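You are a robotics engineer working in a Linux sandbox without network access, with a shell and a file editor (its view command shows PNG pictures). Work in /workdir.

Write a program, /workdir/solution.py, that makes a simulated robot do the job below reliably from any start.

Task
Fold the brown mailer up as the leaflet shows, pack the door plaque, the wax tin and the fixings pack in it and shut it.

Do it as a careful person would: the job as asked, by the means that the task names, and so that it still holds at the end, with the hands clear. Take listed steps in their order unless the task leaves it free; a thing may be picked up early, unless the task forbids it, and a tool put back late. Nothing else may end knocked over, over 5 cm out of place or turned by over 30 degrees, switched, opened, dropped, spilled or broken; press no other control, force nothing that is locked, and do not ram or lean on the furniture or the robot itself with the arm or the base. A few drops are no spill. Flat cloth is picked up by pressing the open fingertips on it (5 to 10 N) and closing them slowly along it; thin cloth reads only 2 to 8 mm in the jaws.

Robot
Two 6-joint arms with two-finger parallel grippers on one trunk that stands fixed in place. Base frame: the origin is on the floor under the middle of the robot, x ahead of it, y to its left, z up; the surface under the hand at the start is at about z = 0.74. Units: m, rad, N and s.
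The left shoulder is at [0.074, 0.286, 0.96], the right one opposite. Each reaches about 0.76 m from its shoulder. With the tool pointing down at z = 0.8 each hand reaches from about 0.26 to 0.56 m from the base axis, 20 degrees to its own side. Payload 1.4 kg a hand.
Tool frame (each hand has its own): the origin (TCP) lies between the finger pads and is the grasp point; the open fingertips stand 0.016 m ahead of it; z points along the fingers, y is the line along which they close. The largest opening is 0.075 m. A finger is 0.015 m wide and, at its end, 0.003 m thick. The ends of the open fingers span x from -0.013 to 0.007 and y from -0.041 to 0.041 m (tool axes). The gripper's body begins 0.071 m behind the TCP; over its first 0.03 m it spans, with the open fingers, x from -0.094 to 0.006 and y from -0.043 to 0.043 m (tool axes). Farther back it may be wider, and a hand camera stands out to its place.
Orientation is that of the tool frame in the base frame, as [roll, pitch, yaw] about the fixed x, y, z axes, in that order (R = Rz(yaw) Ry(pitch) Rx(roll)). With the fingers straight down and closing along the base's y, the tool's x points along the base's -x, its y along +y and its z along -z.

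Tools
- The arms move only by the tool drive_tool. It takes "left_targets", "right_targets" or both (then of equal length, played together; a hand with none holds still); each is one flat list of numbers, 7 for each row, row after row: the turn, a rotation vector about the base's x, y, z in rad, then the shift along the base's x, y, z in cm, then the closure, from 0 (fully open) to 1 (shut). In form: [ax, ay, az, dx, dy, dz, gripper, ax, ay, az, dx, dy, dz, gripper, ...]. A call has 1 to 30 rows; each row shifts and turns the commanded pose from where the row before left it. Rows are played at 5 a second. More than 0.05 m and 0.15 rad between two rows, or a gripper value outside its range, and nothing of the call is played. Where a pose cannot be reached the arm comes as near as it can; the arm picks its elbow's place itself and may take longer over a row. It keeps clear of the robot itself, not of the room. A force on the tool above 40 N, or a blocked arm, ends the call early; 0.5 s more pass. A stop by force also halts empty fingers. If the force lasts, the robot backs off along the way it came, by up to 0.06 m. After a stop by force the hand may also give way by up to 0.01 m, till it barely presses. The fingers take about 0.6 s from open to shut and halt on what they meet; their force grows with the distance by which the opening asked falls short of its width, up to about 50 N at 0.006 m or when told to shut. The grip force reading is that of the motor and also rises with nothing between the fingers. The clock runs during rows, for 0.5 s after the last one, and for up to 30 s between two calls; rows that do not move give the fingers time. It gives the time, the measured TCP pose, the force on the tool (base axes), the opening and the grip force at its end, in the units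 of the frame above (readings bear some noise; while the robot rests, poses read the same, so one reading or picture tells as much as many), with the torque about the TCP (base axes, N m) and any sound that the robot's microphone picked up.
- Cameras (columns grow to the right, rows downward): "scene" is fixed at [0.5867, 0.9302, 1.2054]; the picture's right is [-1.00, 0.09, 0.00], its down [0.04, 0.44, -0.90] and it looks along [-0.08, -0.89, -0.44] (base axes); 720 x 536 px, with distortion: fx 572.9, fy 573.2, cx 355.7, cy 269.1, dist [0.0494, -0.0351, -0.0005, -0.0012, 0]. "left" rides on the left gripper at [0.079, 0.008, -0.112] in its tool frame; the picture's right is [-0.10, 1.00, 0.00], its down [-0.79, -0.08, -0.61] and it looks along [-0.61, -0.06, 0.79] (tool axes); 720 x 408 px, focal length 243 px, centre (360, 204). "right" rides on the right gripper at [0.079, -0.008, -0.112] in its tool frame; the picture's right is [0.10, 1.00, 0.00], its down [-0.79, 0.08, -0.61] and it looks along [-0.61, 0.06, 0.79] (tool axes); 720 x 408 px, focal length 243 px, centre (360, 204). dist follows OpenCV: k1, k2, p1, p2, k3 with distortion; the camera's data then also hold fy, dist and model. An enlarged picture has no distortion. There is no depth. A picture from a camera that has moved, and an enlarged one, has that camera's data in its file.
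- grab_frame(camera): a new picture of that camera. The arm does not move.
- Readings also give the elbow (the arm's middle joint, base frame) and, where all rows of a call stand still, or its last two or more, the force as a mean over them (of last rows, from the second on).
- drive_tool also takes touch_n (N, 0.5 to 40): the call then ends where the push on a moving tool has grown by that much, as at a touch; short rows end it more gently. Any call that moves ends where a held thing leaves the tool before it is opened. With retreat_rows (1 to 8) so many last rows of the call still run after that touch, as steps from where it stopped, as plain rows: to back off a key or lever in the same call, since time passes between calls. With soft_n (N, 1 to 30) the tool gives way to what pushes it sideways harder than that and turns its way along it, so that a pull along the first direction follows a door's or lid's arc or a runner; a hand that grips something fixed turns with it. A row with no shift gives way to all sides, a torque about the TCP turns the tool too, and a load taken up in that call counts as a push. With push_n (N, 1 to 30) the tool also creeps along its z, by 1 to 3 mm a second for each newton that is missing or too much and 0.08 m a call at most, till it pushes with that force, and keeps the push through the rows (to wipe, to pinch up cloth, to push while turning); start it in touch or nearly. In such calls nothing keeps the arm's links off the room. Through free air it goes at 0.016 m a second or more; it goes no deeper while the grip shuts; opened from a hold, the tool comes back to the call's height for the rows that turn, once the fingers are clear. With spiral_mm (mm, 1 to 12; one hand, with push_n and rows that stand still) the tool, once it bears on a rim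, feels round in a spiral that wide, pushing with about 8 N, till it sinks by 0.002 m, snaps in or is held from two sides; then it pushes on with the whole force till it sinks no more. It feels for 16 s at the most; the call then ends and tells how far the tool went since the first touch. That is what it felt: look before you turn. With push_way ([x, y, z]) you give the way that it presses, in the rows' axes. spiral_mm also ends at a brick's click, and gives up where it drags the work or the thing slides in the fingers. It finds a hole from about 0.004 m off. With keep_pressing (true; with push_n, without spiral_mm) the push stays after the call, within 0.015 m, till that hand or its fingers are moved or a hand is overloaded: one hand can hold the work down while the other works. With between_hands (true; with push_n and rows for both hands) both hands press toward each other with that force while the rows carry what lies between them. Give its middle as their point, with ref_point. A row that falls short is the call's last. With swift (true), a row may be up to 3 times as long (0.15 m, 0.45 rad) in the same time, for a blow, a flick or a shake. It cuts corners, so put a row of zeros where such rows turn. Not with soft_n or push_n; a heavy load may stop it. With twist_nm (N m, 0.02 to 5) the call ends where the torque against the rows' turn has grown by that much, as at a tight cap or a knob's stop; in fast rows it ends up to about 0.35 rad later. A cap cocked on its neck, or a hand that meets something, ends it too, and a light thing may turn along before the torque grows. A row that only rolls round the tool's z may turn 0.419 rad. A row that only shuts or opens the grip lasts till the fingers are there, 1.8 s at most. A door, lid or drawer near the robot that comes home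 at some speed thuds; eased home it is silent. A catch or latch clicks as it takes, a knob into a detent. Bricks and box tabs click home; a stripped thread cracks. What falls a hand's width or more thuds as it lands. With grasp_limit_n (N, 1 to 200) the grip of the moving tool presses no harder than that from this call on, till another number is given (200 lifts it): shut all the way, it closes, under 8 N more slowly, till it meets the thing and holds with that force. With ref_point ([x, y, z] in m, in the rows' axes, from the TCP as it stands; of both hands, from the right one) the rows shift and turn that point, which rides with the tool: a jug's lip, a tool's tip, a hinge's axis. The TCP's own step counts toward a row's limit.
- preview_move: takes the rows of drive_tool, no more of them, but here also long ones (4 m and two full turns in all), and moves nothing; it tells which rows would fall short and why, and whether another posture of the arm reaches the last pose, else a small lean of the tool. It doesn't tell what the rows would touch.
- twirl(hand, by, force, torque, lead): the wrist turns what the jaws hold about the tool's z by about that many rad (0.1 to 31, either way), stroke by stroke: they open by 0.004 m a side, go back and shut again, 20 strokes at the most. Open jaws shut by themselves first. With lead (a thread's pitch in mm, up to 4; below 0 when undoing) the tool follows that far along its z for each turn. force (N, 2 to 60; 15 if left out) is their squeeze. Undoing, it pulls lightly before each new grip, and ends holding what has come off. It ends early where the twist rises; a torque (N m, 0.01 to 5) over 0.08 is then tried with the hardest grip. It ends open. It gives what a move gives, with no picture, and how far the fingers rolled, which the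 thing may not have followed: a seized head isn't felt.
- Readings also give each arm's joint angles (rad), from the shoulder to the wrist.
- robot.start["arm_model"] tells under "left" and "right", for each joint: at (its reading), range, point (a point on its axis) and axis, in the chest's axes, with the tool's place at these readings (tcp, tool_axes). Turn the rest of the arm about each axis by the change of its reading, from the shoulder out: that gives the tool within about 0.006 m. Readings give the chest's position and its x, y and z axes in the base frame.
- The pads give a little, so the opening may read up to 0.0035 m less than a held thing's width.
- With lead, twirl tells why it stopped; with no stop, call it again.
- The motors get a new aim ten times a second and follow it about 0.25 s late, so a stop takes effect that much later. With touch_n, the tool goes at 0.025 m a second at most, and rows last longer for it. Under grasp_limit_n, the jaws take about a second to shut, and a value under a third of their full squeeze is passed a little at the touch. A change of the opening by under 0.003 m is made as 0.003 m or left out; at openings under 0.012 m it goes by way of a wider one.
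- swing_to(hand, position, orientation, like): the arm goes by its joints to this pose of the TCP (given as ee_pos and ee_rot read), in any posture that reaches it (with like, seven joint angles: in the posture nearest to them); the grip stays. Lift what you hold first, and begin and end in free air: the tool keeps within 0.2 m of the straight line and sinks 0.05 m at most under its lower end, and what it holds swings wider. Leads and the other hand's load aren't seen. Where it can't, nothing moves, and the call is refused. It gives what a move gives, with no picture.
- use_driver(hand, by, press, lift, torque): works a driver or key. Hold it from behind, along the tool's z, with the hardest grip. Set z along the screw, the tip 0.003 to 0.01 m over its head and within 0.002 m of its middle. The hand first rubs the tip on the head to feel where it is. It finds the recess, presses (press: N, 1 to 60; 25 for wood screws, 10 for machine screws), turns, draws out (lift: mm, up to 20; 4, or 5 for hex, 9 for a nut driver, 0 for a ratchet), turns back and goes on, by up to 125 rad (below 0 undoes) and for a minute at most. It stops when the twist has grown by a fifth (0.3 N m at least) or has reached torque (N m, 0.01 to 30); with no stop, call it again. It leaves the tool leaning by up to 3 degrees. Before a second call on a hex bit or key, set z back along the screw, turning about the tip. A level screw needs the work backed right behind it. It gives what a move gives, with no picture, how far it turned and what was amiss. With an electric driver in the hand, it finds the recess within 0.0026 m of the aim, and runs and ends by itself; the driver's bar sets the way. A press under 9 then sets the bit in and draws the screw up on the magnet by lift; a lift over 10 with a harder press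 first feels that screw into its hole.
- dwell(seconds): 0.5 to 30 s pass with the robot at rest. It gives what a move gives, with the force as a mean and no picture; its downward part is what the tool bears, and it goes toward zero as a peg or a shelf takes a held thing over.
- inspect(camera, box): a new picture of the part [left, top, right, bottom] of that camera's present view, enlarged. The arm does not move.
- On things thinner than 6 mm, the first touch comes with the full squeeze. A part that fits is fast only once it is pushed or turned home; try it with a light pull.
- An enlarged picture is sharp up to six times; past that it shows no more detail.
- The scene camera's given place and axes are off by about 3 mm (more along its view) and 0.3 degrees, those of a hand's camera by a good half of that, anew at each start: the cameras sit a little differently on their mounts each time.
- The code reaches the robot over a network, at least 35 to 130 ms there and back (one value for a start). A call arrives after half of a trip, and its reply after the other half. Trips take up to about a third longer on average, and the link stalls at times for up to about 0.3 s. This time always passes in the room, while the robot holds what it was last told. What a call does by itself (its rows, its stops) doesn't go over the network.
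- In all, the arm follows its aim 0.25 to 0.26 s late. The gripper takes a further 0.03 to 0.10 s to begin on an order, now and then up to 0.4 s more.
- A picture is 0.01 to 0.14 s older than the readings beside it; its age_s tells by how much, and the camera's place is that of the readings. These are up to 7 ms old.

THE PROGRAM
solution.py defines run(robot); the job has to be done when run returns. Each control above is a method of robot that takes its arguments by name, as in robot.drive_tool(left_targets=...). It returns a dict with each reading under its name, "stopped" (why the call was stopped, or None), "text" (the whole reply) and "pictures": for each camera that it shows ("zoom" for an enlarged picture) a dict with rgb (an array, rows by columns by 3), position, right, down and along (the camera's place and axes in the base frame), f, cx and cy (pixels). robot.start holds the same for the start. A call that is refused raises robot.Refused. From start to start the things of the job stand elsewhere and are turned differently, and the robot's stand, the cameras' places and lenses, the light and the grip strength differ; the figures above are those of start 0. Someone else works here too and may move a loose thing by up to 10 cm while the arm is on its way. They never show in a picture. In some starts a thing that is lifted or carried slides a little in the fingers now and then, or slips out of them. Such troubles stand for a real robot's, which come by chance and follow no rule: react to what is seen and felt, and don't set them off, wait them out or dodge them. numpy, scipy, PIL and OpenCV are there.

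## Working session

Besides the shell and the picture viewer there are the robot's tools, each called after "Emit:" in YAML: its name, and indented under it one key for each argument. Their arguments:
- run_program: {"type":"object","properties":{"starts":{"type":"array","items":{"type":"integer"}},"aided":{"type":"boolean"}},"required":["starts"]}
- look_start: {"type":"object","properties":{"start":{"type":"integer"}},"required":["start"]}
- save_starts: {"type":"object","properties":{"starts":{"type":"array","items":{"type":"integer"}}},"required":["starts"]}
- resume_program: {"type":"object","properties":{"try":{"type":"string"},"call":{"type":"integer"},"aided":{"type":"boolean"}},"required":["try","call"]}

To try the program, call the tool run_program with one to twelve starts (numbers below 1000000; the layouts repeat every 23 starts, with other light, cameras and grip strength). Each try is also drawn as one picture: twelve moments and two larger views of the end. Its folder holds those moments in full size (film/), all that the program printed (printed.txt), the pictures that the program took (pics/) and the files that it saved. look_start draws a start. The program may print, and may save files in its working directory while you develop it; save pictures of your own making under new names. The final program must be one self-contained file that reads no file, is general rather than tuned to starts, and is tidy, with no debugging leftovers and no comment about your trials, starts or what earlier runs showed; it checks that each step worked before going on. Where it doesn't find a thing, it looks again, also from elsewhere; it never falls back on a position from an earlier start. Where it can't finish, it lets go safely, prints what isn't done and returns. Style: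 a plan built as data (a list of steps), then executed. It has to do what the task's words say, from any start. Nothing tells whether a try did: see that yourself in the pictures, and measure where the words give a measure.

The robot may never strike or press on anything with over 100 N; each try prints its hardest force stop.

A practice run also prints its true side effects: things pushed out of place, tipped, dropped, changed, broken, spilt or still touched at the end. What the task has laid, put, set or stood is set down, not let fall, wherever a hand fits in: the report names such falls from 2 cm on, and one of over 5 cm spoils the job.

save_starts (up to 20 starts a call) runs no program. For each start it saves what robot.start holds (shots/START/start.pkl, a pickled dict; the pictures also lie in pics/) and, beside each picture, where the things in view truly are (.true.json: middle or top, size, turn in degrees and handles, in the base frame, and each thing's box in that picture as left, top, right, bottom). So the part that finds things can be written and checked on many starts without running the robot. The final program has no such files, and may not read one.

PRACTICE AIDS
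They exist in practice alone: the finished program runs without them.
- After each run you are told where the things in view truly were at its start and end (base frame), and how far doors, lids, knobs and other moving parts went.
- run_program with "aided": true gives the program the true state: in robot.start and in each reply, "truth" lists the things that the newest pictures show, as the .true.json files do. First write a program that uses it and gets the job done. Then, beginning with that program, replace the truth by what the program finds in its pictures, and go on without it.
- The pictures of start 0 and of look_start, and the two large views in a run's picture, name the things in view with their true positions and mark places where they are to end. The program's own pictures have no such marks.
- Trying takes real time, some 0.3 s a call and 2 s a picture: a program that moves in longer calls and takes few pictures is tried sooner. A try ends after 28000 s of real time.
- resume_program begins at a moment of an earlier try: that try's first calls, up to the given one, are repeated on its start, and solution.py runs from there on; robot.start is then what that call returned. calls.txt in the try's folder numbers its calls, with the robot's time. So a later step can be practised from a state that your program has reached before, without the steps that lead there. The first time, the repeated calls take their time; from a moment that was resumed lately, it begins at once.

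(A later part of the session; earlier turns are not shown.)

```bash
cd /workdir && cat dev/core.py dev/model.py
```

```text
import re

import cv2
import numpy as np
from scipy.optimize import least_squares
from scipy.spatial.distance import cdist
from scipy.spatial.transform import Rotation

HANDS = ("left", "right")
TABLE = 0.74
UP = np.array([0.0, 0.0, 1.0])
OPEN = 0.075
TIP = np.array([-0.002, 0.0, 0.016])
STIFFNESS = np.array([80.0, 80.0, 80.0, 10.0, 10.0, 10.0])
FRICTION = np.array([0.0045, 0.007, 0.007, 0.009, 0.012, 0.0105])
FRICTION_PER_NM = np.array([0.001, 0.0013, 0.0013, 0.008, 0.008, 0.008])
FLEX = np.array([0.0, 0.0005, 0.001, 0.007, 0.007, 0.0])
LEVERS = np.array([0.55, 0.55, 0.45, 0.27, 0.21, 0.1])
HAND_BALLS = ([(x, y, -92, 15) for x in (-80, -55, -30, -5) for y in (-28, 0, 28)] +
              [(-42, 0, -h, 30) for h in (125, 155, 190)] + [(x, 0, -139, 8) for x in (5, 25, 45, 65)] + [(90, 0, -139, 18)])
# What the arms keep clear of: the middle, axes and half sizes of the table, the robot's stand and the leaflet's side.
FURNITURE = [(np.array([0.4, 0, TABLE - 0.5]), np.eye(3), np.array([1, 1, 0.515])),
             (np.array([0.0, 0, 0.83]), np.eye(3), np.array([0.172, 0.6, 0.043])),
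             (np.array([0.9, 0.3, 0.9]), np.eye(3), np.array([0.2, 0.4, 0.3]))]


class Trouble(Exception):
    """A step could not be done."""


def turn(vector):
    angle = np.sqrt(vector[0] ** 2 + vector[1] ** 2 + vector[2] ** 2)
    if angle < 1e-12:
        return np.eye(3)
    x, y, z = vector[0] / angle, vector[1] / angle, vector[2] / angle
    k = np.array([[0, -z, y], [z, 0, -x], [-y, x, 0]])
    return np.eye(3) + np.sin(angle) * k + (1 - np.cos(angle)) * k @ k


def turn_of(matrix):
    return Rotation.from_matrix(matrix).as_rotvec()


def unit(vector):
    vector = np.asarray(vector, float)
    return vector / np.linalg.norm(vector)


def cross(a, b):
    return np.stack([a[..., 1] * b[..., 2] - a[..., 2] * b[..., 1],
                     a[..., 2] * b[..., 0] - a[..., 0] * b[..., 2],
                     a[..., 0] * b[..., 1] - a[..., 1] * b[..., 0]], -1)


def frame(z, x):
    """Tool axes with the fingers along z and the camera's side toward x."""
    z = unit(z)
    x = unit(np.asarray(x, float) - z * (z @ x))
    return np.column_stack([x, cross(z, x), z])


def grip_for(gap):
    return float(np.clip(1 - gap / OPEN, 0, 1))


def camera_of(picture):
    axes = np.column_stack([picture["right"], picture["down"], picture["along"]])
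    return np.array(picture["position"], float), Rotation.from_matrix(axes).as_matrix()


class Arm:
    """One arm: its kinematics as read, the correction to where it truly is, and its command."""

    PRIOR = np.array([.01, .015, .015, .08, .06, .06] + [.02] * 3 + [.008] * 3 + [.0018] * 3 + [.003] * 3)

    def __init__(self, hand, start):
        self.hand = hand
        model, used = start["arm_model"][hand], [0, 1, 3, 4, 5, 6]
        chest, axes = np.array(start["chest position"]), np.array(start["chest axes"], float).T
        self.q0 = np.array(model["at"])[used]
        self.low, self.high = np.array(model["range"])[used].T
        self.points = np.array(model["point"])[used] @ axes.T + chest
        self.axes = np.array([unit(axes @ a) for a in np.array(model["axis"])[used]])
        self.skews = cross(np.eye(3), self.axes[:, None])
        self.p0 = axes @ model["tcp"] + chest
        self.r0 = Rotation.from_matrix(axes @ np.array(model["tool_axes"]).T).as_matrix()
        self.error = np.zeros(18)
        self.read(start)
        self.command = (self.read_p, self.read_r)
        self.aim, self.lean, self.force = self.q.copy(), np.zeros(6), np.zeros(6)
        self.trim, self.drift, self.haste = np.zeros(6), np.zeros(6), 2.0
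        self.grip = 0.0
        place, axes = camera_of(start["pictures"][hand])
        self.mount = (self.read_r.T @ (place - self.read_p), self.read_r.T @ axes)

    def read(self, reply):
        self.read_p = np.array(reply[self.hand + "_ee_pos"])
        self.read_r = Rotation.from_euler("xyz", reply[self.hand + "_ee_rot"]).as_matrix()
        self.q = np.array(reply[self.hand + "_joint angles"])[[0, 1, 3, 4, 5, 6]]
        self.gap = reply[self.hand + "_finger_gap"]
        self.felt = np.array(reply[self.hand + "_force"])

    def chain(self, q):
        """TCP, tool axes, and each joint's point and axis, as the motors tell them; q may be a stack."""
        angle = (q - self.q0)[..., None, None]
        turns = np.eye(3) + np.sin(angle) * self.skews + (1 - np.cos(angle)) * (self.skews @ self.skews)
        r, t = np.eye(3), np.zeros(3)
        points, axes = np.zeros((2, *q.shape, 3))
        for i in range(6):
            axes[..., i, :], points[..., i, :] = r @ self.axes[i], r @ self.points[i] + t
            r = r @ turns[..., i, :, :]
            t = points[..., i, :] - r @ self.points[i]
        return r @ self.p0 + t, r @ self.r0, points, axes

    def balls(self, q, gap):
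        """Centres and radii of balls that wrap the hand and the arm, for a stack of joint readings."""
        p, r, points, axes = self.chain(q + self.error[:6])
        hand = np.array([(x, side * (gap * 500 + min(h / 6, 12)), -h, min(3 + h / 5, 9)) for side in (-1, 1)
                         for h in (3, 12, 25, 40, 55, 70) for x in np.linspace(0, 1 - h * 0.85 - (h > 60) * 22, 1 + h // 14)] + HAND_BALLS) / 1000
        wrist = p + r @ (TIP + [-0.042, 0, -0.183])
        back = cross(axes[:, 4], axes[:, 3])
        knuckle = wrist + back * np.sign((back * (points[:, 3] - wrist)).sum(1))[:, None] * 0.07
        links = [(wrist + axes[:, 4] * 0.066, knuckle, 3), (knuckle, points[:, 2] + UP * 0.03, 7), (points[:, 2], points[:, 1], 5)]
        centres = [p[:, None] + (hand[:, :3] + TIP) @ r.transpose(0, 2, 1)]
        centres += [np.linspace(a, b, count, axis=1) for a, b, count in links]
        return np.hstack(centres) + self.error[6:9], np.r_[hand[:, 3], np.full(15, 0.037)]

    def weight(self, q):
        """The torque that the arm's own weight puts on each joint."""
        p, r, points, axes = self.chain(q)
        centres = np.array([points[1], (points[1] + points[2]) / 2, (points[2] + points[3]) / 2,
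                            points[4], points[4], p + r @ [-0.04, 0, -0.12]])
        masses = np.array([0, 1.2, 1.0, 0.45, 0, 1.0])
        levers = np.cumsum((masses[:, None] * centres)[::-1], 0)[::-1]
        levers -= np.cumsum(masses[::-1])[::-1, None] * points
        return (cross(levers, -9.8 * UP) * axes).sum(1)

    def pose(self, q=None, error=None, sag=None):
        """Where the fingertips truly are and how they lie, with the joints' points and axes."""
        q = self.q if q is None else q
        error = self.error if error is None else error
        sag = FLEX * self.weight(q) if sag is None else sag
        p, r, points, axes = self.chain(q + error[:6] + sag)
        tilt, foot = turn(error[9:12]), self.points[0]
        tip = foot + error[6:9] + tilt @ (p + r @ TIP - foot)
        return tip, tilt @ r, foot + error[6:9] + (points - foot) @ tilt.T, axes @ tilt.T

    def camera(self, q=None, error=None, sag=None):
        error = self.error if error is None else error
        tip, r = self.pose(q, error, sag)[:2]
        return tip + r @ (self.mount[0] + error[12:15] - TIP), r @ turn(error[15:18]) @ self.mount[1]

    def solve(self, tip, r, q, rounds=25):
        """Joint readings that put the fingertips at this pose, and by how much they miss it."""
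        scale = np.array([1, 1, 1, 0.1, 0.1, 0.1])
        low, high = self.low + 0.04, self.high - 0.04
        q = np.clip(q, low, high)
        for _ in range(rounds):
            at, axes_now, points, axes = self.pose(q)
            miss = np.r_[tip - at, turn_of(r @ axes_now.T)] * scale
            if miss @ miss < 1e-8:
                break
            jac = np.vstack([cross(axes, at - points).T, axes.T]) * scale[:, None]
            pull = jac.T @ miss
            jac[:, ((q <= low) & (pull < 0)) | ((q >= high) & (pull > 0))] = 0
            step = np.linalg.solve(jac.T @ jac + 2e-5 * np.eye(6), jac.T @ miss)
            q = np.clip(q + step * min(1, 0.4 / (np.abs(step).max() + 1e-9)), low, high)
            if np.abs(step).max() < 2e-4:
                break
        return q, float(np.linalg.norm(miss))

    def reach(self, tip, r):
        """Like solve, but from the arm's usual posture, whatever it is in now."""
        way = tip - self.points[0]
        swing = np.arctan2(way[1], way[0]) * self.axes[0][2]
        best = None
        for roll in (0.0, 1.5, -1.5):
            found = self.solve(tip, r, np.array([swing, 0.5, 1.6, 0.7, 1.57, roll]), 40)
            best = found if best is None or found[1] < best[1] else best
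            if best[1] < 1e-3:
                break
        return best

    def band(self, q, push=0.0):
        return FRICTION + FRICTION_PER_NM * np.abs(push - self.weight(q))

    def order(self, q, force):
        """The pose to command so that the joints come to q against their friction and push with force."""
        moved = q - self.aim
        self.drift = np.clip(self.drift + moved / 0.003, -1, 1)
        self.lean = self.lean + np.clip(self.drift - self.lean, -self.haste, self.haste)
        self.aim, self.force = q, force
        tip, _, points, axes = self.pose(q)
        push = cross(axes, tip - points) @ force[:3] + axes @ force[3:]
        aim = q + self.lean * self.band(q, push) + push / STIFFNESS + self.trim
        self.sent = np.clip(aim, self.low + 0.005, self.high - 0.005)
        return self.chain(self.sent)[:2]


class Way:
    """A waypoint of the fingertips; what is left out stays as it was."""

    def __init__(self, tip=None, axes=None, grip=None, force=None, step=0.012):
        self.tip, self.axes, self.grip, self.force, self.step = tip, axes, grip, force, step


class Body:
    """Both arms, moved along paths of their fingertips."""

    def __init__(self, robot):
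        self.robot = robot
        self.arms = {hand: Arm(hand, robot.start) for hand in HANDS}
        self.obstacles = []

    def take(self, reply):
        for arm in self.arms.values():
            arm.read(reply)
        self.reply = reply
        self.heard = getattr(self, "heard", "") + str(reply.get("heard", ""))

    def wait(self, seconds):
        self.take(self.robot.dwell(seconds=seconds))

    def play(self, tracks, holding=False, **options):
        """Drive the hands through their lists of (joints, grip, force), side by side."""
        arms, orders = [self.arms[hand] for hand in tracks], []
        for i in range(max(len(track) for track in tracks.values())):
            steps = [track[min(i, len(track) - 1)] for track in tracks.values()]
            orders.append([(*arm.order(q, force), float(grip)) for arm, (q, grip, force) in zip(arms, steps)])
        for _ in range(len(orders) + 6):
            rows, begun, last = [], [], [arm.command for arm in arms]
            for k, order in enumerate(orders):
                moves = np.array([np.r_[turn_of(r @ was[1].T), (p - was[0]) * 100] for (p, r, _), was in zip(order, last)])
                parts = int(max(np.linalg.norm(moves[:, :3], axis=1).max() / 0.148, np.linalg.norm(moves[:, 3:], axis=1).max() / 4.9)) + 1
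                if rows and len(rows) + parts > 30:
                    break
                rows, begun, last = rows + [np.c_[moves / parts, [grip for _, _, grip in order]]] * parts, begun + [k] * parts, order
            targets = {hand + "_targets": np.array(rows)[:, i].ravel().tolist() for i, hand in enumerate(tracks)}
            self.take(self.robot.drive_tool(**targets, **options))
            stop, done = self.reply["stopped"], begun[-1] + 1
            for arm, (p, r, arm.grip) in zip(arms, last):
                arm.command = (arm.read_p, arm.read_r) if stop else (p, r)
            if stop and "left the tool" in stop and not holding:
                done = begun[int(re.search(r"\d+", stop).group()) - 1]
            elif stop or "out of reach" in self.reply["text"]:
                for arm in arms:
                    arm.aim, arm.force, arm.lean, arm.drift = arm.q.copy(), np.zeros(6), np.zeros(6), np.zeros(6)
                    arm.grip = 1.0 if arm.grip == 1 else grip_for(arm.gap)
                    arm.lost = True
                raise Trouble(stop or "a pose was out of reach")
            orders = orders[done:]
            if not orders:
                return record(self, tracks)
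        raise Trouble("the move keeps being stopped")

    def trace(self, hand, ways, counts=None):
        """Joint targets along straight lines between waypoints."""
        arm = self.arms[hand]
        q, grip, force = arm.aim, arm.grip, arm.force
        tip, r = arm.pose(q)[:2]
        legs = []
        for k, way in enumerate(ways):
            to_tip = tip if way.tip is None else np.asarray(way.tip, float)
            to_r = r if way.axes is None else way.axes
            to_grip = grip if way.grip is None else way.grip
            to_force = force if way.force is None else np.r_[way.force, 0, 0, 0][:6]
            spin = turn_of(to_r @ r.T)
            count = max(1, int(np.ceil(max(np.linalg.norm(to_tip - tip) / way.step, abs(to_grip - grip) / 0.34,
                                           np.linalg.norm(spin) / min(0.12, 9 * way.step)) - 1e-3)))
            count = max(count, counts[k]) if counts else count
            leg = []
            for t in np.arange(1, count + 1) / count:
                q, miss = arm.solve(tip + (to_tip - tip) * t, turn(spin * t) @ r, q)
                self.worst = max(getattr(self, "worst", 0), miss)
                leg.append((q, grip + (to_grip - grip) * t, force + (to_force - force) * t))
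            legs.append(leg)
            tip, r, grip, force = to_tip, to_r, to_grip, to_force
        return legs

    def move(self, options=None, **paths):
        """Move one hand or both along waypoints; both reach their k-th waypoint together."""
        counts = None
        if len(paths) > 1:
            longest = max(len(ways) for ways in paths.values())
            paths = {hand: list(ways) + [Way()] * (longest - len(ways)) for hand, ways in paths.items()}
            counts = np.max([[len(leg) for leg in self.trace(*item)] for item in paths.items()], 0).tolist()
        self.play({hand: sum(self.trace(hand, ways, counts), []) for hand, ways in paths.items()}, **(options or {}))

    def clearance(self, hand, q, gap):
        """How near the arm comes to the other arm and to each block, for a stack of joint readings."""
        centres, radii = self.arms[hand].balls(q, gap)
        other = self.arms[HANDS[hand == "left"]]
        places, sizes = other.balls(other.aim[None], other.gap)
        near = [((cdist(centres.reshape(-1, 3), places[0]) - sizes).min(1).reshape(len(q), -1) - radii).min(1)]
        for middle, axes, half in FURNITURE + self.obstacles:
            out = np.abs((centres[:, :-2] - middle) @ axes) - half
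            near.append((np.linalg.norm(np.maximum(out, 0), axis=2) + np.minimum(out.max(2), 0) - radii[:-2]).min(1))
        return np.column_stack(near)

    def route(self, hand, goal, gap):
        """Joint targets through free air to goal, found by growing a tree from either end."""
        arm, random = self.arms[hand], np.random.default_rng(0)
        ends = np.array([arm.aim, goal])
        room = self.clearance(hand, ends, gap) - 0.004

        def line(a, b):
            return np.linspace(a, b, int(np.abs(b - a) @ LEVERS / 0.015) + 2)[1:]

        def free(q, margin):
            need = np.minimum(margin, (room + 0.08 * (np.abs(q[:, None] - ends) @ LEVERS)[..., None]).min(1))
            return np.cumprod((self.clearance(hand, q, gap) >= need).all(1)).sum()

        def grow(tree, toward, margin):
            path = min(tree, key=lambda path: np.abs(path[-1] - toward) @ LEVERS)
            steps = line(path[-1], toward)
            count = free(steps, margin)
            if count:
                tree.append(path + [steps[count - 1]])
            return count == len(steps)

        trees = [[ends[0]]], [[ends[1]]]
        for attempt in range(900):
            margin, side = np.interp(attempt, [150, 700], [0.025, 0.008]), attempt % 2
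            if attempt:
                centre = ends[side] + (ends[1 - side] - ends[side]) * random.uniform() ** 2
                stray = random.normal(size=6) * [1, 1.3, 1.3, 1.5, 1, 1.2] * random.uniform(0.1, 0.55)
                grow(trees[side], np.clip(centre + stray, arm.low + 0.1, [*arm.high[:2] - 0.1, 2.4, *arm.high[3:] - 0.1]), margin)
            if grow(trees[1 - side], trees[side][-1][-1], margin):
                break
        else:
            raise Trouble(f"the {hand} hand finds no free way")
        corners = trees[0][-1] + trees[1][-1][-2::-1]
        path = np.vstack([corners[0]] + [line(a, b) for a, b in zip(corners, corners[1:])])
        for _ in range(80 if attempt else 0):
            i, k = np.sort(random.choice(len(path), 2, replace=False))
            cut = line(path[i], path[k])
            if len(cut) < k - i and free(cut, margin) == len(cut):
                path = np.vstack([path[:i + 1], cut, path[k + 1:]])
        pace = np.clip(self.clearance(hand, path, gap)[1:].min(1), 0.012, 0.04)
        balls = arm.balls(path, gap)[0]
        rows = np.r_[0, np.cumsum(np.linalg.norm(np.diff(balls, axis=0), axis=2).max(1) / pace + 1e-6)]
        times = np.linspace(0, rows[-1], int(rows[-1]) + 2)[1:]
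        return np.column_stack([np.interp(times, rows, joint) for joint in path.T])

    def fly(self, hand, tip, r, grip=1):
        arm = self.arms[hand]
        goal, miss = arm.reach(tip, r)
        self.worst = max(getattr(self, "worst", 0), miss)
        path = self.route(hand, goal, OPEN * (1 - min(grip, arm.grip)))
        self.play({hand: [(q, grip, np.zeros(6)) for q in path]})
        self.sync(hand)

    def sync(self, hand):
        """Rows only add to the command, so it is set outright now and then."""
        arm = self.arms[hand]
        arm.command = arm.order(arm.aim, arm.force)
        self.take(self.robot.swing_to(hand=hand, position=arm.command[0].tolist(), like=np.insert(arm.sent, 2, 0).tolist(),
                                      orientation=Rotation.from_matrix(arm.command[1]).as_euler("xyz").tolist()))
        record(self, {hand: []})

    def settle(self, *hands, within=0.001):
        """Nudge the joints that friction has left short of their aim."""
        self.take(self.robot.dwell(seconds=0.5))
        for _ in range(3):
            tracks = {}
            for hand in hands:
                arm = self.arms[hand]
                if np.linalg.norm(arm.pose()[0] - arm.pose(arm.aim)[0]) > within:
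                    short = arm.aim - arm.q
                    far = np.abs(short) > np.array([0.0015, 0.0015, 0.0015, 0.003, 0.003, 0.006])
                    same = np.sign(short) == np.sign(arm.lean)
                    arm.trim = np.clip(arm.trim + np.where(far & same, short, 0), -0.03, 0.03)
                    arm.drift = np.where(far, np.sign(short), arm.lean)
                    tracks[hand] = [(arm.aim, arm.grip, arm.force)] * 2
            if not tracks:
                break
            self.play(tracks)
        for hand in hands:
            self.arms[hand].trim = np.zeros(6)


# The blank in millimetres: u along its length, v toward the lid, w up from the middle of the card.
# Each panel has its parent, the direction in which it leaves its crease, the crease's place and its outline.
def mirrored(half):
    return half + [(-u, v) for u, v in reversed(half) if u]


PANELS = {
    "base": (None, None, 0, mirrored([(108.4, -66.4), (108.4, 66.4)])),
    "front": ("base", (0, -1), 66.4, mirrored([(0, -128.5), (6, -130.3), (10, -134.5), (11, -139.5),
                                               (104.9, -139.5), (104.9, -66.4)])),
    "back": ("base", (0, 1), 66.4, mirrored([(104.9, 66.4), (104.9, 139.5)])),
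    "lid": ("back", (0, 1), 139.5, mirrored([(97, 139.5), (97, 269)])),
    "tuck": ("lid", (0, 1), 269, mirrored([(92.5, 269), (92.5, 316), (90, 326), (83, 333), (73, 336)])),
}
EAR = [(104.9, 69.5), (163, 69.5), (167.5, 74), (167.5, 122), (142, 135), (104.9, 137.5)]
WING = [(97, 141), (110, 144), (120, 149), (131, 158), (140, 168), (151, 181), (161.5, 197), (161.5, 240), (97, 263)]
INNER = [(188.2, -64), (259.5, -61), (259.5, -47), (263, -45), (263, -26), (259.5, -24),
         (259.5, 24), (263, 26), (263, 45), (259.5, 47), (259.5, 61), (188.2, 64)]
SIDES = {"right": 1, "left": -1}
for side, sign in SIDES.items():
    for name, parent, crease, outline in (
            ("front ear", "front", 104.9, [(u, -v) for u, v in reversed(EAR)]),
            ("back ear", "back", 104.9, EAR),
            ("wing", "lid", 97, WING),
            ("outer", "base", 108.4, [(108.4, -68), (181.3, -68), (181.3, 68), (108.4, 68)]),
            ("top", side + " outer", 181.3, [(181.3, -64), (188.2, -64), (188.2, 64), (181.3, 64)]),
            ("inner", side + " top", 188.2, INNER)):
        PANELS[f"{side} {name}"] = (parent, (sign, 0), crease, [(sign * u, v) for u, v in outline[::sign]])
HALF_CARD = 1.5


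class Mailer:
    """The mailer's place on the table and the angles of its creases, in degrees."""

    def __init__(self, centre, yaw, angles=None):
        self.centre, self.yaw = np.array([centre[0], centre[1], TABLE + HALF_CARD / 1000]), yaw
        self.angles = dict.fromkeys(PANELS, 0.0) if angles is None else angles
        self.axes = turn(UP * np.radians(yaw))
        self.frames = {}

    def bent(self, changes):
        return Mailer(self.centre, self.yaw, {**self.angles, **changes})

    def tipped(self, pivot, spin):
        """The mailer turned as a whole about a point of its base."""
        copy, pivot = self.bent({}), self.at(pivot)
        copy.axes, copy.centre = turn(spin) @ self.axes, pivot + turn(spin) @ (self.centre - pivot)
        return copy

    def frame(self, panel):
        """The turn and shift that take a point of the flat blank to where it is on this panel."""
        if panel not in self.frames:
            parent, way, crease, _ = PANELS[panel]
            r, t = self.axes, self.centre
            if parent:
                r, t = self.frame(parent)
                fold = turn(np.array([way[1], -way[0], 0]) * np.radians(self.angles[panel]))
                pivot = np.array([way[0], way[1], 0]) * crease / 1000
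                r, t = r @ fold, t + r @ (pivot - fold @ pivot)
            self.frames[panel] = r, t
        return self.frames[panel]

    def at(self, point, panel="base"):
        r, t = self.frame(panel)
        return np.asarray(point, float) @ r.T / 1000 + t

    def along(self, way, panel="base"):
        return self.frame(panel)[0] @ np.asarray(way, float)

    def tool(self, heading, dip, roll, panel="base"):
        """Fingers that point along heading (from u toward v) and dip, rolled from having the camera beneath them."""
        heading, dip, roll = np.radians([heading, dip, roll])
        level = np.array([np.cos(heading), np.sin(heading), 0])
        z, x = level * np.cos(dip) - UP * np.sin(dip), -level * np.sin(dip) - UP * np.cos(dip)
        return self.frame(panel)[0] @ turn(z * roll) @ frame(z, x)

    def slabs(self):
        """Each panel as a thin block: its middle, axes and half sizes."""
        blocks = []
        for panel, (_, _, _, outline) in PANELS.items():
            low, high = np.min(outline, 0), np.max(outline, 0)
            blocks.append((self.at([*(low + high) / 2, 0], panel), self.frame(panel)[0], np.r_[(high - low) / 2, HALF_CARD] / 1000))
        return blocks
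```

```bash
cd /workdir && cat dev/steps.py
```

```text
HOME = {"left": np.array([0.30, 0.50, 0.97]), "right": np.array([0.32, -0.24, 0.97])}


class Job:
    def __init__(self, robot):
        self.body = Body(robot)
        self.mailer = None

    def fly(self, hand, tip, axes, grip=1):
        self.body.obstacles = self.mailer.slabs()
        self.body.fly(hand, tip, axes, grip)

    def home(self, *hands):
        for hand in hands:
            out = unit((HOME[hand] - self.body.arms[hand].points[0]) * [1, 1, 0])
            self.fly(hand, HOME[hand], frame(0.2 * out - UP, -out))

    def press(self, hand, point, axes, force=14, grip=1, above=0.02):
        """Pin the card to the table."""
        body, tip = self.body, self.mailer.at([*point, HALF_CARD])
        self.fly(hand, tip + UP * above, axes, grip)
        body.settle(hand, within=0.002)
        body.move(**{hand: [Way(tip + UP * 0.001, step=0.007), Way(force=-UP * force / 3), Way(force=-UP * force)]})

    def feel_table(self, hand):
        """Set the fingertips lightly on the table and tell where they read then."""
        arm = self.body.arms[hand]
        self.body.move(**{hand: [Way(np.r_[arm.pose(arm.aim)[0][:2], TABLE], step=0.004), Way(force=-UP * 2.5), Way()]})
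        self.note("table", hand)
        return np.r_[arm.pose(arm.aim)[0][:2], arm.pose()[0][2]]

    def let_go(self, hand, way=(0, 0, 0.04)):
        arm = self.body.arms[hand]
        self.body.move(**{hand: [Way(force=np.zeros(3)), Way(arm.pose(arm.aim)[0] + way)]})

    def easy(self, hand, tip):
        """Tool axes that the arm takes at this place without strain: upright near by, leaning farther out."""
        out = (tip - self.body.arms[hand].points[0]) * [1, 1, 0]
        slant = np.interp(np.linalg.norm(out), [0.40, 0.48, 0.58, 0.66], [0, 0.25, 0.6, 0.95])
        return frame(unit(out) * np.sin(slant) - UP * np.cos(slant), -out - UP * 0.1)

    def drag(self, hand, point, places, force=12):
        """Press a fingertip on the card and draw it through these places."""
        tip = self.mailer.at([*point, HALF_CARD])
        self.press(hand, point, self.easy(hand, tip), force=force)
        ways = []
        for place in places:
            place = np.r_[place[:2], tip[2]]
            pull = (unit(place - tip) * 0.45 - UP) * force
            ways += [Way(force=pull)] * (not ways) + [Way(place, self.easy(hand, place), force=pull, step=0.016)]
            tip = place
        self.body.move(**{hand: ways + [Way(force=-UP * force)]})
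        self.note("dragged", hand)
        self.let_go(hand, (0, 0, 0.025))

    def shift(self, x, y):
        """Slide the flat blank without turning it; the card follows the finger only in part."""
        m = self.mailer
        way = np.r_[[x, y] - m.centre[:2], 0]
        way *= min(1.35, 0.17 / np.linalg.norm(way))
        point = np.array([-20, 30]) - (m.axes.T @ way)[:2] * 150
        self.drag("left", point, [m.at([*point, 0]) + way], force=12)

    def swivel(self, by):
        """Turn the flat blank by drawing its left wing round the point on which its weight lets it pivot."""
        m = self.mailer
        point, pivot = ((-108, 243) if by > 0 else (-145, 205)), m.at([90, -40, 0])
        arm = m.at([*point, 0]) - pivot
        by = np.clip(by * 1.35, -12, 22)
        self.drag("left", point, [pivot + turn(UP * np.radians(a)) @ arm for a in np.linspace(0, by, 4)[1:]], force=8)

    def lay_out(self, x, y, yaw):
        for _ in range(20):
            self.look()
            m = self.mailer
            by = yaw - m.yaw
            goal = np.array([np.interp(m.yaw, [-60, -35], [0.35, x + 0.01]), np.interp(m.yaw, [-60, -35], [0.29, y])]) if abs(by) > 3 else np.array([x, y])
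            off = np.linalg.norm(goal - m.centre[:2])
            if off > (0.045 if abs(by) > 3 else 0.008):
                self.shift(*goal)
            elif abs(by) > 3:
                self.swivel(by)
            else:
                return

    def raise_back(self):
        """Bend the flat lid up by the tuck's edge with the tip of an open finger, till its crease takes a set."""
        body, m = self.body, self.mailer
        out = m.along([0, 1, 0])
        axes = frame(-UP - 0.1 * out, m.along([-1, 0, 0]))
        across = axes[:, 1] * np.sign(axes[:, 1] @ out) * OPEN / 2

        def stance(part, effort=1.0, down=0.0):
            back, lid, tuck, slant = [np.interp(part, [0, 1, 2], [0, *values]) for values in ((6, 1), (14, 32), (8, 8.5), (0.23, 0.26))]
            bent = m.bent({"back": back, "lid": lid, "tuck": tuck})
            force = bent.along([0, -1, slant], "tuck") * np.interp(part, [0.2, 1], [7, 10.5]) * effort - UP * down
            return Way(bent.at([-60, 336, -1.2], "tuck") - across, axes, force=np.r_[force, cross(across, force)],
                       step=np.interp(part, [0.04, 0.2, 0.6], [0.001, 0.003, 0.006]))

        self.press("right", (40, -25), m.tool(92, 36, -90), force=18)
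        self.note("hold", "right")
        first = stance(0)
        self.fly("left", first.tip + out * 0.011 + UP * 0.016, axes, 0)
        body.settle("left")
        body.move(left=[Way(first.tip + out * 0.011, step=0.003), Way(force=-UP * 2), Way()])
        self.note("down", "left")
        body.move(left=[Way(first.tip, step=0.003)] + [stance(0, effort, 2.5) for effort in np.linspace(0, 1, 5)] + [Way()])
        self.note("in", "left")
        body.move(left=[stance(0, down=1.2), stance(0)] + [stance(part) for part in (0.04, 0.2, 0.6, 1)])
        self.note("yield", "left")
        body.move(left=[stance(part) for part in (1.5, 2)])
        self.note("up", "left")
        body.take(body.robot.dwell(seconds=4))
        self.note("held", "left", "right")
        rest = stance(0.6, 0)
        body.move(left=[stance(1, 0.6), rest, Way(rest.tip + out * 0.02), Way(rest.tip + out * 0.02 + UP * 0.03)])
        self.look()
        self.note("free", "left")

    def stand_back(self):
        body, m = self.body, self.mailer

        def axes(angle):
            return m.tool(np.interp(angle, [10, 85], [-10, -35]), 26, -90)

        start = m.angles["back"]
        if m.at([0, 305, 0], "tuck")[2] < TABLE + 0.016:
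            raise Trouble("the lid lies flat")
        self.fly("left", m.at([-107, 305, -12], "tuck"), axes(start))
        body.move(left=[Way(m.at([-72, 305, -12], "tuck"))])
        self.mailer = m.bent({"lid": 30, "tuck": 2})
        body.move(left=[Way(m.bent({"lid": 22}).at([-72, 305, -5], "tuck"), force=UP)] +
                  self.arc("back", "tuck", (-72, 305, -5), (15, 30, 45, 60, 75, 90), axes, 0.3, step=0.016))
        self.note("up", "left")
        body.take(body.robot.dwell(seconds=3))
        self.mailer = m.bent({"lid": 14})
        ways = self.arc("back", "tuck", (-72, 305, -5), (85, 65, 42), axes, 0, step=0.02)
        body.move(left=ways + [Way(ways[-1].tip + m.along([-0.03, 0.02, 0]))])
        self.let_go("right")
        self.look()
        self.note("free", "left")

    def overfold(self, hand, wall, point, axes, top, clear=8):
        """Push a standing wall well past upright and hold it there, so that it springs back to nearly upright."""
        body, start = self.body, self.mailer.angles[wall]
        angles = np.linspace(start + 8, top, int((top - start) / 10) + 1)
        body.move(**{hand: self.arc(wall, wall, point, [start + 2], axes, 0) + self.arc(wall, wall, point, angles, axes, lambda angle: np.interp(angle, [135, 148], [0.3, 0.6]), step=0.008)})
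        body.settle(hand, within=0.002)
        self.note("top", hand)
        body.take(body.robot.dwell(seconds=8))
        self.note("held", "left", "right")
        shot(self, "top")
        body.move(**{hand: self.arc(wall, wall, point, np.linspace(top - 10, 0.6 * top - clear, 4), axes, 0)})

    def fold_back(self):
        body, m = self.body, self.mailer

        def axes(angle):
            return m.tool(-70, np.interp(angle, [60, 150], [32, 70]), -80)

        self.press("right", (40, -48), m.tool(92, 33, -90), force=18)
        start, point = m.angles["back"], (0, 130, -4)
        first = m.bent({"back": start - 8}).at(point, "back")
        self.fly("left", first + m.along([-0.02, 0.075, 0.025]), axes(start))
        body.move(left=[Way(first + m.along([-0.01, 0.04, 0.01]), step=0.02), Way(first)])
        self.note("behind", "left")
        self.overfold("left", "back", point, axes, 151)
        self.let_go("left", m.along([-0.01, 0.05, 0.04]))
        self.let_go("right", m.along([0, -0.03, 0.04]))
        self.look()
        self.note("free", "left")

    def crease_front(self, top=38):
        """Pin the front wall and swing the rest of the box up by its tuck, so that the front crease takes a set."""
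        body, m = self.body, self.mailer

        def stance(angle, height=314, pull=1.0):
            reared = m.tipped((0, -66.4, 0), m.along([np.radians(angle), 0, 0]))
            axes = reared.axes @ m.axes.T @ turn(m.along([np.radians(m.angles["back"] + m.angles["lid"] - 90), 0, 0])) @ m.tool(0, 48, 0)
            return Way(reared.at([-5, height, 0], "tuck"), axes, force=reared.along(UP) * pull * np.interp(angle, [0, 14], [0, 2.8]))

        self.press("right", (40, -85), m.tool(92, 36, -90), force=14)
        first = stance(0, 360)
        self.fly("left", first.tip, first.axes, 0.2)
        body.move(left=[stance(0), Way(grip=1)], options={"grasp_limit_n": 20})
        self.note("grasp", "left", "right")
        body.move(left=[stance(angle) for angle in np.linspace(0, top, 5)[1:]])
        body.take(body.robot.dwell(seconds=4))
        self.note("reared", "left", "right")
        shot(self, "reared", (0, 0, 100), 0.5)
        body.move(left=[stance(angle, pull=0.3) for angle in (top * 0.8, top * 0.6)])
        self.let_go("right", m.along([0, -0.05, 0.04]))
        body.move(left=[stance(angle, pull=0.2) for angle in np.linspace(top * 0.6, 0, 3)[1:]] + [Way(grip=0.4), stance(0, 365)])
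        self.look()
        self.note("free", "left", "right")

    def stand_front(self):
        body, m, point = self.body, self.mailer, (55, -122, -4)

        def axes(angle):
            return m.tool(95, np.interp(angle, [60, 138], [29, 48]), 90)

        if m.angles["front"] < 10:
            raise Trouble("the front wall lies flat")
        self.press("left", (-40, 8), m.tool(15, 82, 15), force=22, above=0.03)
        self.note("hold", "left")
        self.fly("right", m.at([55, -152, 16]), axes(0))
        low = self.feel_table("right") + UP * 0.006
        body.move(right=[Way(low, force=np.zeros(3)), Way(low + m.along([0, 0.03, 0]), step=0.008)])
        self.note("under", "right")
        self.overfold("right", "front", point, axes, 136)
        self.let_go("right", m.along([0, -0.05, 0.03]))
        self.let_go("left", m.along([-0.02, -0.01, 0.1]))
        self.look()
        self.note("free", "right")

    def arc(self, hinge, panel, point, angles, axes, moment, step=0.012):
        """Waypoints that keep the fingertips on a point of a panel while a crease folds through these angles."""
        parent, way, crease, _ = PANELS[hinge]
        ways = []
        for k, angle in enumerate(angles):
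            m = self.mailer.bent({hinge: angle})
            tip = m.at(point, panel)
            swing = cross(m.along([way[1], -way[0], 0], parent), tip - m.at([way[0] * crease, way[1] * crease, 0], parent))
            ways.append(Way(tip, axes(angle) if callable(axes) else axes, force=swing * (moment(angle) if callable(moment) else moment) / (swing @ swing), step=step))
            ways[-1].fold = {hinge: angle}
        return ways

    def on_front(self, m, height=121, lift=0.0, press=0.0):
        """The holding hand's waypoint on the front wall."""
        _, u, slant = self.holder
        upright = turn(m.along([np.radians(90 - m.angles["front"]), 0, 0]))
        tip = m.at([u, -height, 0], "front") + UP * lift + m.along([0, 0.133 - np.sqrt(0.133 ** 2 - lift ** 2), 0])
        return Way(tip, upright @ m.tool(90 - 90 * np.sign(slant), abs(slant), 0), force=-UP * press, step=0.014)

    def take_front(self, hand, u, slant):
        """Take the front wall by its top and stand it upright."""
        body, m, self.holder = self.body, self.mailer, (hand, u, slant)
        first = self.on_front(m, 165)
        self.fly(hand, first.tip, first.axes, 0.5)
        body.move(**{hand: [self.on_front(m)]})
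        body.settle(hand, within=0.003)
        body.move(**{hand: [Way(grip=1)]}, options={"grasp_limit_n": 40})
        self.mailer = m.bent({"front": 87})
        body.move(**{hand: [self.on_front(self.mailer)]})
        self.note("grasp", hand)

    def slide(self, *places):
        """Slide the box by its front wall through these places."""
        m, ways = self.mailer, []
        for place in places:
            for part in (0.25, 0.5, 0.75, 1):
                x, y, yaw = np.array(place) * part + np.r_[m.centre[:2], m.yaw] * (1 - part)
                ways.append(self.on_front(Mailer((x, y), yaw, m.angles)))
            m = Mailer(place[:2], place[2], m.angles)
        self.mailer = m
        self.body.move(**{self.holder[0]: ways})
        self.note("there", self.holder[0])

    def drop_front(self):
        hand = self.holder[0]
        self.body.move(**{hand: [self.on_front(self.mailer), Way(grip=0.5), Way(), self.on_front(self.mailer, 170)]})
        self.look()
        self.note("free", hand)

    def raise_side(self, side):
        """Tip the box up by its front wall, slip a finger under the side and push that up."""
        body, m, sign, holder = self.body, self.mailer, SIDES[side], self.holder[0]
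        wall, panel, point = side + " outer", side + " inner", (sign * 238, -30, -4)

        def axes(angle):
            return m.tool(90 + sign * np.interp(angle, [0, 90], [78, 85]), np.interp(angle, [0, 90], [30, 42]), sign * 90)

        under = m.at([sign * 238, -30, 9])
        self.fly(side, under + m.along([sign * 0.05, -0.005, 0.015]), axes(0))
        body.move(**{holder: [self.on_front(m, lift=0.025), self.on_front(m, lift=0.05)]})
        body.move(**{side: [Way(under + m.along([sign * 0.03, 0, 0.002])), Way(under)]})
        self.note("under", side, holder)
        shot(self, "under", size=0.6)
        body.move(**{holder: [self.on_front(m, lift=0.025), self.on_front(m), self.on_front(m, press=5)],
                     side: self.arc(wall, panel, point, (5, 8, 10), axes, 0.1)})
        self.note("down", side, holder)
        body.move(**{side: self.arc(wall, panel, point, np.linspace(20, 88, 6), axes, 0.2, step=0.014)})
        body.take(body.robot.dwell(seconds=6))
        self.note("up", side, holder)
        shot(self, "up", size=0.6)
        ways = self.arc(wall, panel, point, (75, 60, 42), axes, 0, step=0.016)
        body.move(**{side: ways + [Way(ways[-1].tip + m.along([sign * 0.04, 0, 0]))]})
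        self.look()
        self.note("free", side)

    def astride(self, side, u, w, grip=None, force=0, dip=90, v=10, lean=35):
        m, sign = self.mailer, SIDES[side]
        axes = turn(m.along([np.radians(lean), 0, 0])) @ m.tool(90 + 90 * sign, dip, sign * 90)
        return Way(m.at([sign * u, v, w]), axes, grip, -UP * force, step=0.009)

    def roll_over(self, side, gap=0.056):
        """Push the inner wall over the top with one finger and straddle the side."""
        body, m, sign = self.body, self.mailer, SIDES[side]
        wall, panel, out = side + " outer", side + " inner", m.along([sign, 0, 0])

        def stance(fold, moment=0.2):
            bent = m.bent({wall: min(90 + fold, 90), side + " top": max(fold, 0)})
            axes = self.astride(side, 0, 0, dip=np.interp(fold, [-45, 0, 80], [42, 62, 90]), lean=np.interp(fold, [0, 80], [28, 35])).axes
            across = axes[:, 1] * np.sign(axes[:, 1] @ out) * gap / 2
            force = bent.along(UP, panel) * moment / np.interp(fold, [0, 10], [0.124, 0.051])
            return Way(bent.at([sign * 232, 5, -4], panel) + across, axes, force=np.r_[force, cross(-across, force)], step=0.01)

        start = m.angles[wall] - 90
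        first = stance(start - 8, 0)
        self.fly(side, first.tip + out * 0.045, first.axes, grip_for(gap))
        body.move(**{side: [first] + [stance(fold) for fold in np.linspace(start + 5, 0, 4)]})
        self.note("upright", side)
        body.move(**{side: [stance(fold) for fold in (10, 25, 40, 55, 70, 82)]})
        self.note("82", side)
        body.move(**{side: [self.astride(side, *way) for way in ((87, 70, None, 3), (86, 50, None, 3), (86, 30, None, 1), (95, 29, grip_for(0.032)))]},
                  options={"grasp_limit_n": 200})
        self.note("32", side)

    def seat_tabs(self, side):
        """Pinch the doubled wall so that its tabs stand over their slots, ease the pinch, and press them in with the palm."""
        body = self.body
        for attempt in range(4):
            body.heard = ""
            body.move(**{side: [self.astride(side, 105, 28, 1), Way(), Way()]}, options={"grasp_limit_n": 200})
            body.wait(1)
            self.note("shut", side)
            body.move(**{side: [Way()] * 3}, options={"grasp_limit_n": 3})
            body.move(**{side: [self.astride(side, 105, w, force=force) for w, force in ((19, 0), (14, 3), (13, 8), (13, 12 + attempt))]})
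            for _ in range(3):
                body.wait(2)
                self.note("palm", side)
                if "click" in body.heard:
                    return body.move(**{side: [self.astride(side, 105, 22)]})
            body.move(**{side: [self.astride(side, 105, 28, grip_for(0.014))]})
        raise Trouble(f"the {side} tabs do not click")

    def leave_side(self, side):
        self.body.move(**{side: [Way(grip=grip_for(0.04)), Way(), self.astride(side, 105, 100, v=-40)]})
        self.look()
        self.note("free", side)

    def fold_ear(self, side, wall, early, late, top=128):
        body, m, sign = self.body, self.mailer, SIDES[side]
        ear = f"{side} {wall} ear"

        def stance(angle, moment=0.1):
            upright = np.interp(angle, [30, 100], [m.angles[wall], 84])
            self.mailer = m.bent({wall: upright})
            point = (sign * 151, (1 if wall == "back" else -1) * np.interp(angle, [30, 120], [92, 82]), -4)
            axes = m.tool(*np.add(early, np.subtract(late, early) * max(angle, 0) / top))
            way = self.arc(ear, ear, point, [angle], axes, moment, step=0.009)[0]
            self.mailer = m
            return way

        start = m.angles[ear]
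        first = stance(start, 0)
        behind = -unit(m.along(UP, ear) * [1, 1, 0])
        self.fly(side, first.tip + behind * 0.036 + UP * 0.008, first.axes)
        body.move(**{side: [Way(first.tip + behind * 0.015)]})
        body.settle(side, within=0.002)
        self.note("behind", side)
        body.move(**{side: [first] + [stance(angle) for angle in np.linspace(start + 10, 80, 5)]})
        self.note("half", side)
        body.move(**{side: [stance(angle) for angle in np.linspace(95, top, 4)]})
        body.take(body.robot.dwell(seconds=6))
        self.note("top", side)
        shot(self, ear)
        ways = [stance(angle, 0) for angle in np.linspace(top - 15, 70, 4)]
        body.move(**{side: ways + [Way(ways[-1].tip - ways[-1].axes[:, 2] * 0.03)]})
        self.look()
        self.note("free", side)

    def take_back(self, side):
        """Take a back ear and press it down, which stands the back wall upright."""
        body, m, sign, ear = self.body, self.mailer, SIDES[side], side + " back ear"

        def stance(m, away=0.0, press=0.0):
            z = m.along([-sign * np.cos(0.68), -np.sin(0.68), 0], ear)
            return Way(m.at([sign * 143, 108, 0], ear) - z * away, frame(z, m.along([0, -1, 0], ear)), force=-UP * press, step=0.009)

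        first = stance(m, 0.045)
        self.fly(side, first.tip, first.axes, 0.55)
        body.move(**{side: [stance(m)]})
        body.settle(side, within=0.003)
        body.move(**{side: [Way(grip=1)]}, options={"grasp_limit_n": 40})
        self.note("ear", side)
        self.mailer = m.bent({"back": 90, ear: 91})
        body.move(**{side: [stance(m.bent({"back": 80, ear: 91})), stance(self.mailer, press=3), stance(self.mailer, press=10)]})
        self.note("pressed", side)
        return stance(self.mailer, 0.05)

    def lean_lid(self, top=-38):
        """Bend the lid back, out of the way of the sides."""
        body, m, point = self.body, self.mailer, (-55, 232, 4)
        start, axes = m.angles["lid"], m.tool(80, 40, 0)
        first = m.bent({"lid": start + 12}).at(point, "lid")
        self.fly("left", first + m.along([0, -0.02, 0.01]), axes)
        body.move(left=[Way(first)] + self.arc("lid", "lid", point, np.linspace(start - 4, top, 4), axes, -0.25))
        body.take(body.robot.dwell(seconds=4))
        self.note("leant", "left", "right")
        body.move(left=self.arc("lid", "lid", point, (top / 2, 0, 15), axes, 0, step=0.02))
        self.look()
        self.note("free", "left")

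    def right_back(self):
        """Hook a finger over the tuck and draw the back wall upright."""
        body, m = self.body, self.mailer

        def stance(angle, height=312):
            return Way(m.bent({"back": angle}).at([-50, height, -14], "tuck"), m.tool(78, np.interp(angle, [55, 95], [56, 68]), 0), step=0.02)

        start = m.angles["back"] - 3
        first = stance(start, 355)
        self.fly("left", first.tip, first.axes)
        body.move(left=[stance(angle) for angle in np.linspace(start, 94, 4)])
        self.note("drawn", "left")
        body.move(left=[stance(82), stance(74), stance(74, 360)])
        self.look()
        self.note("free", "left")
```

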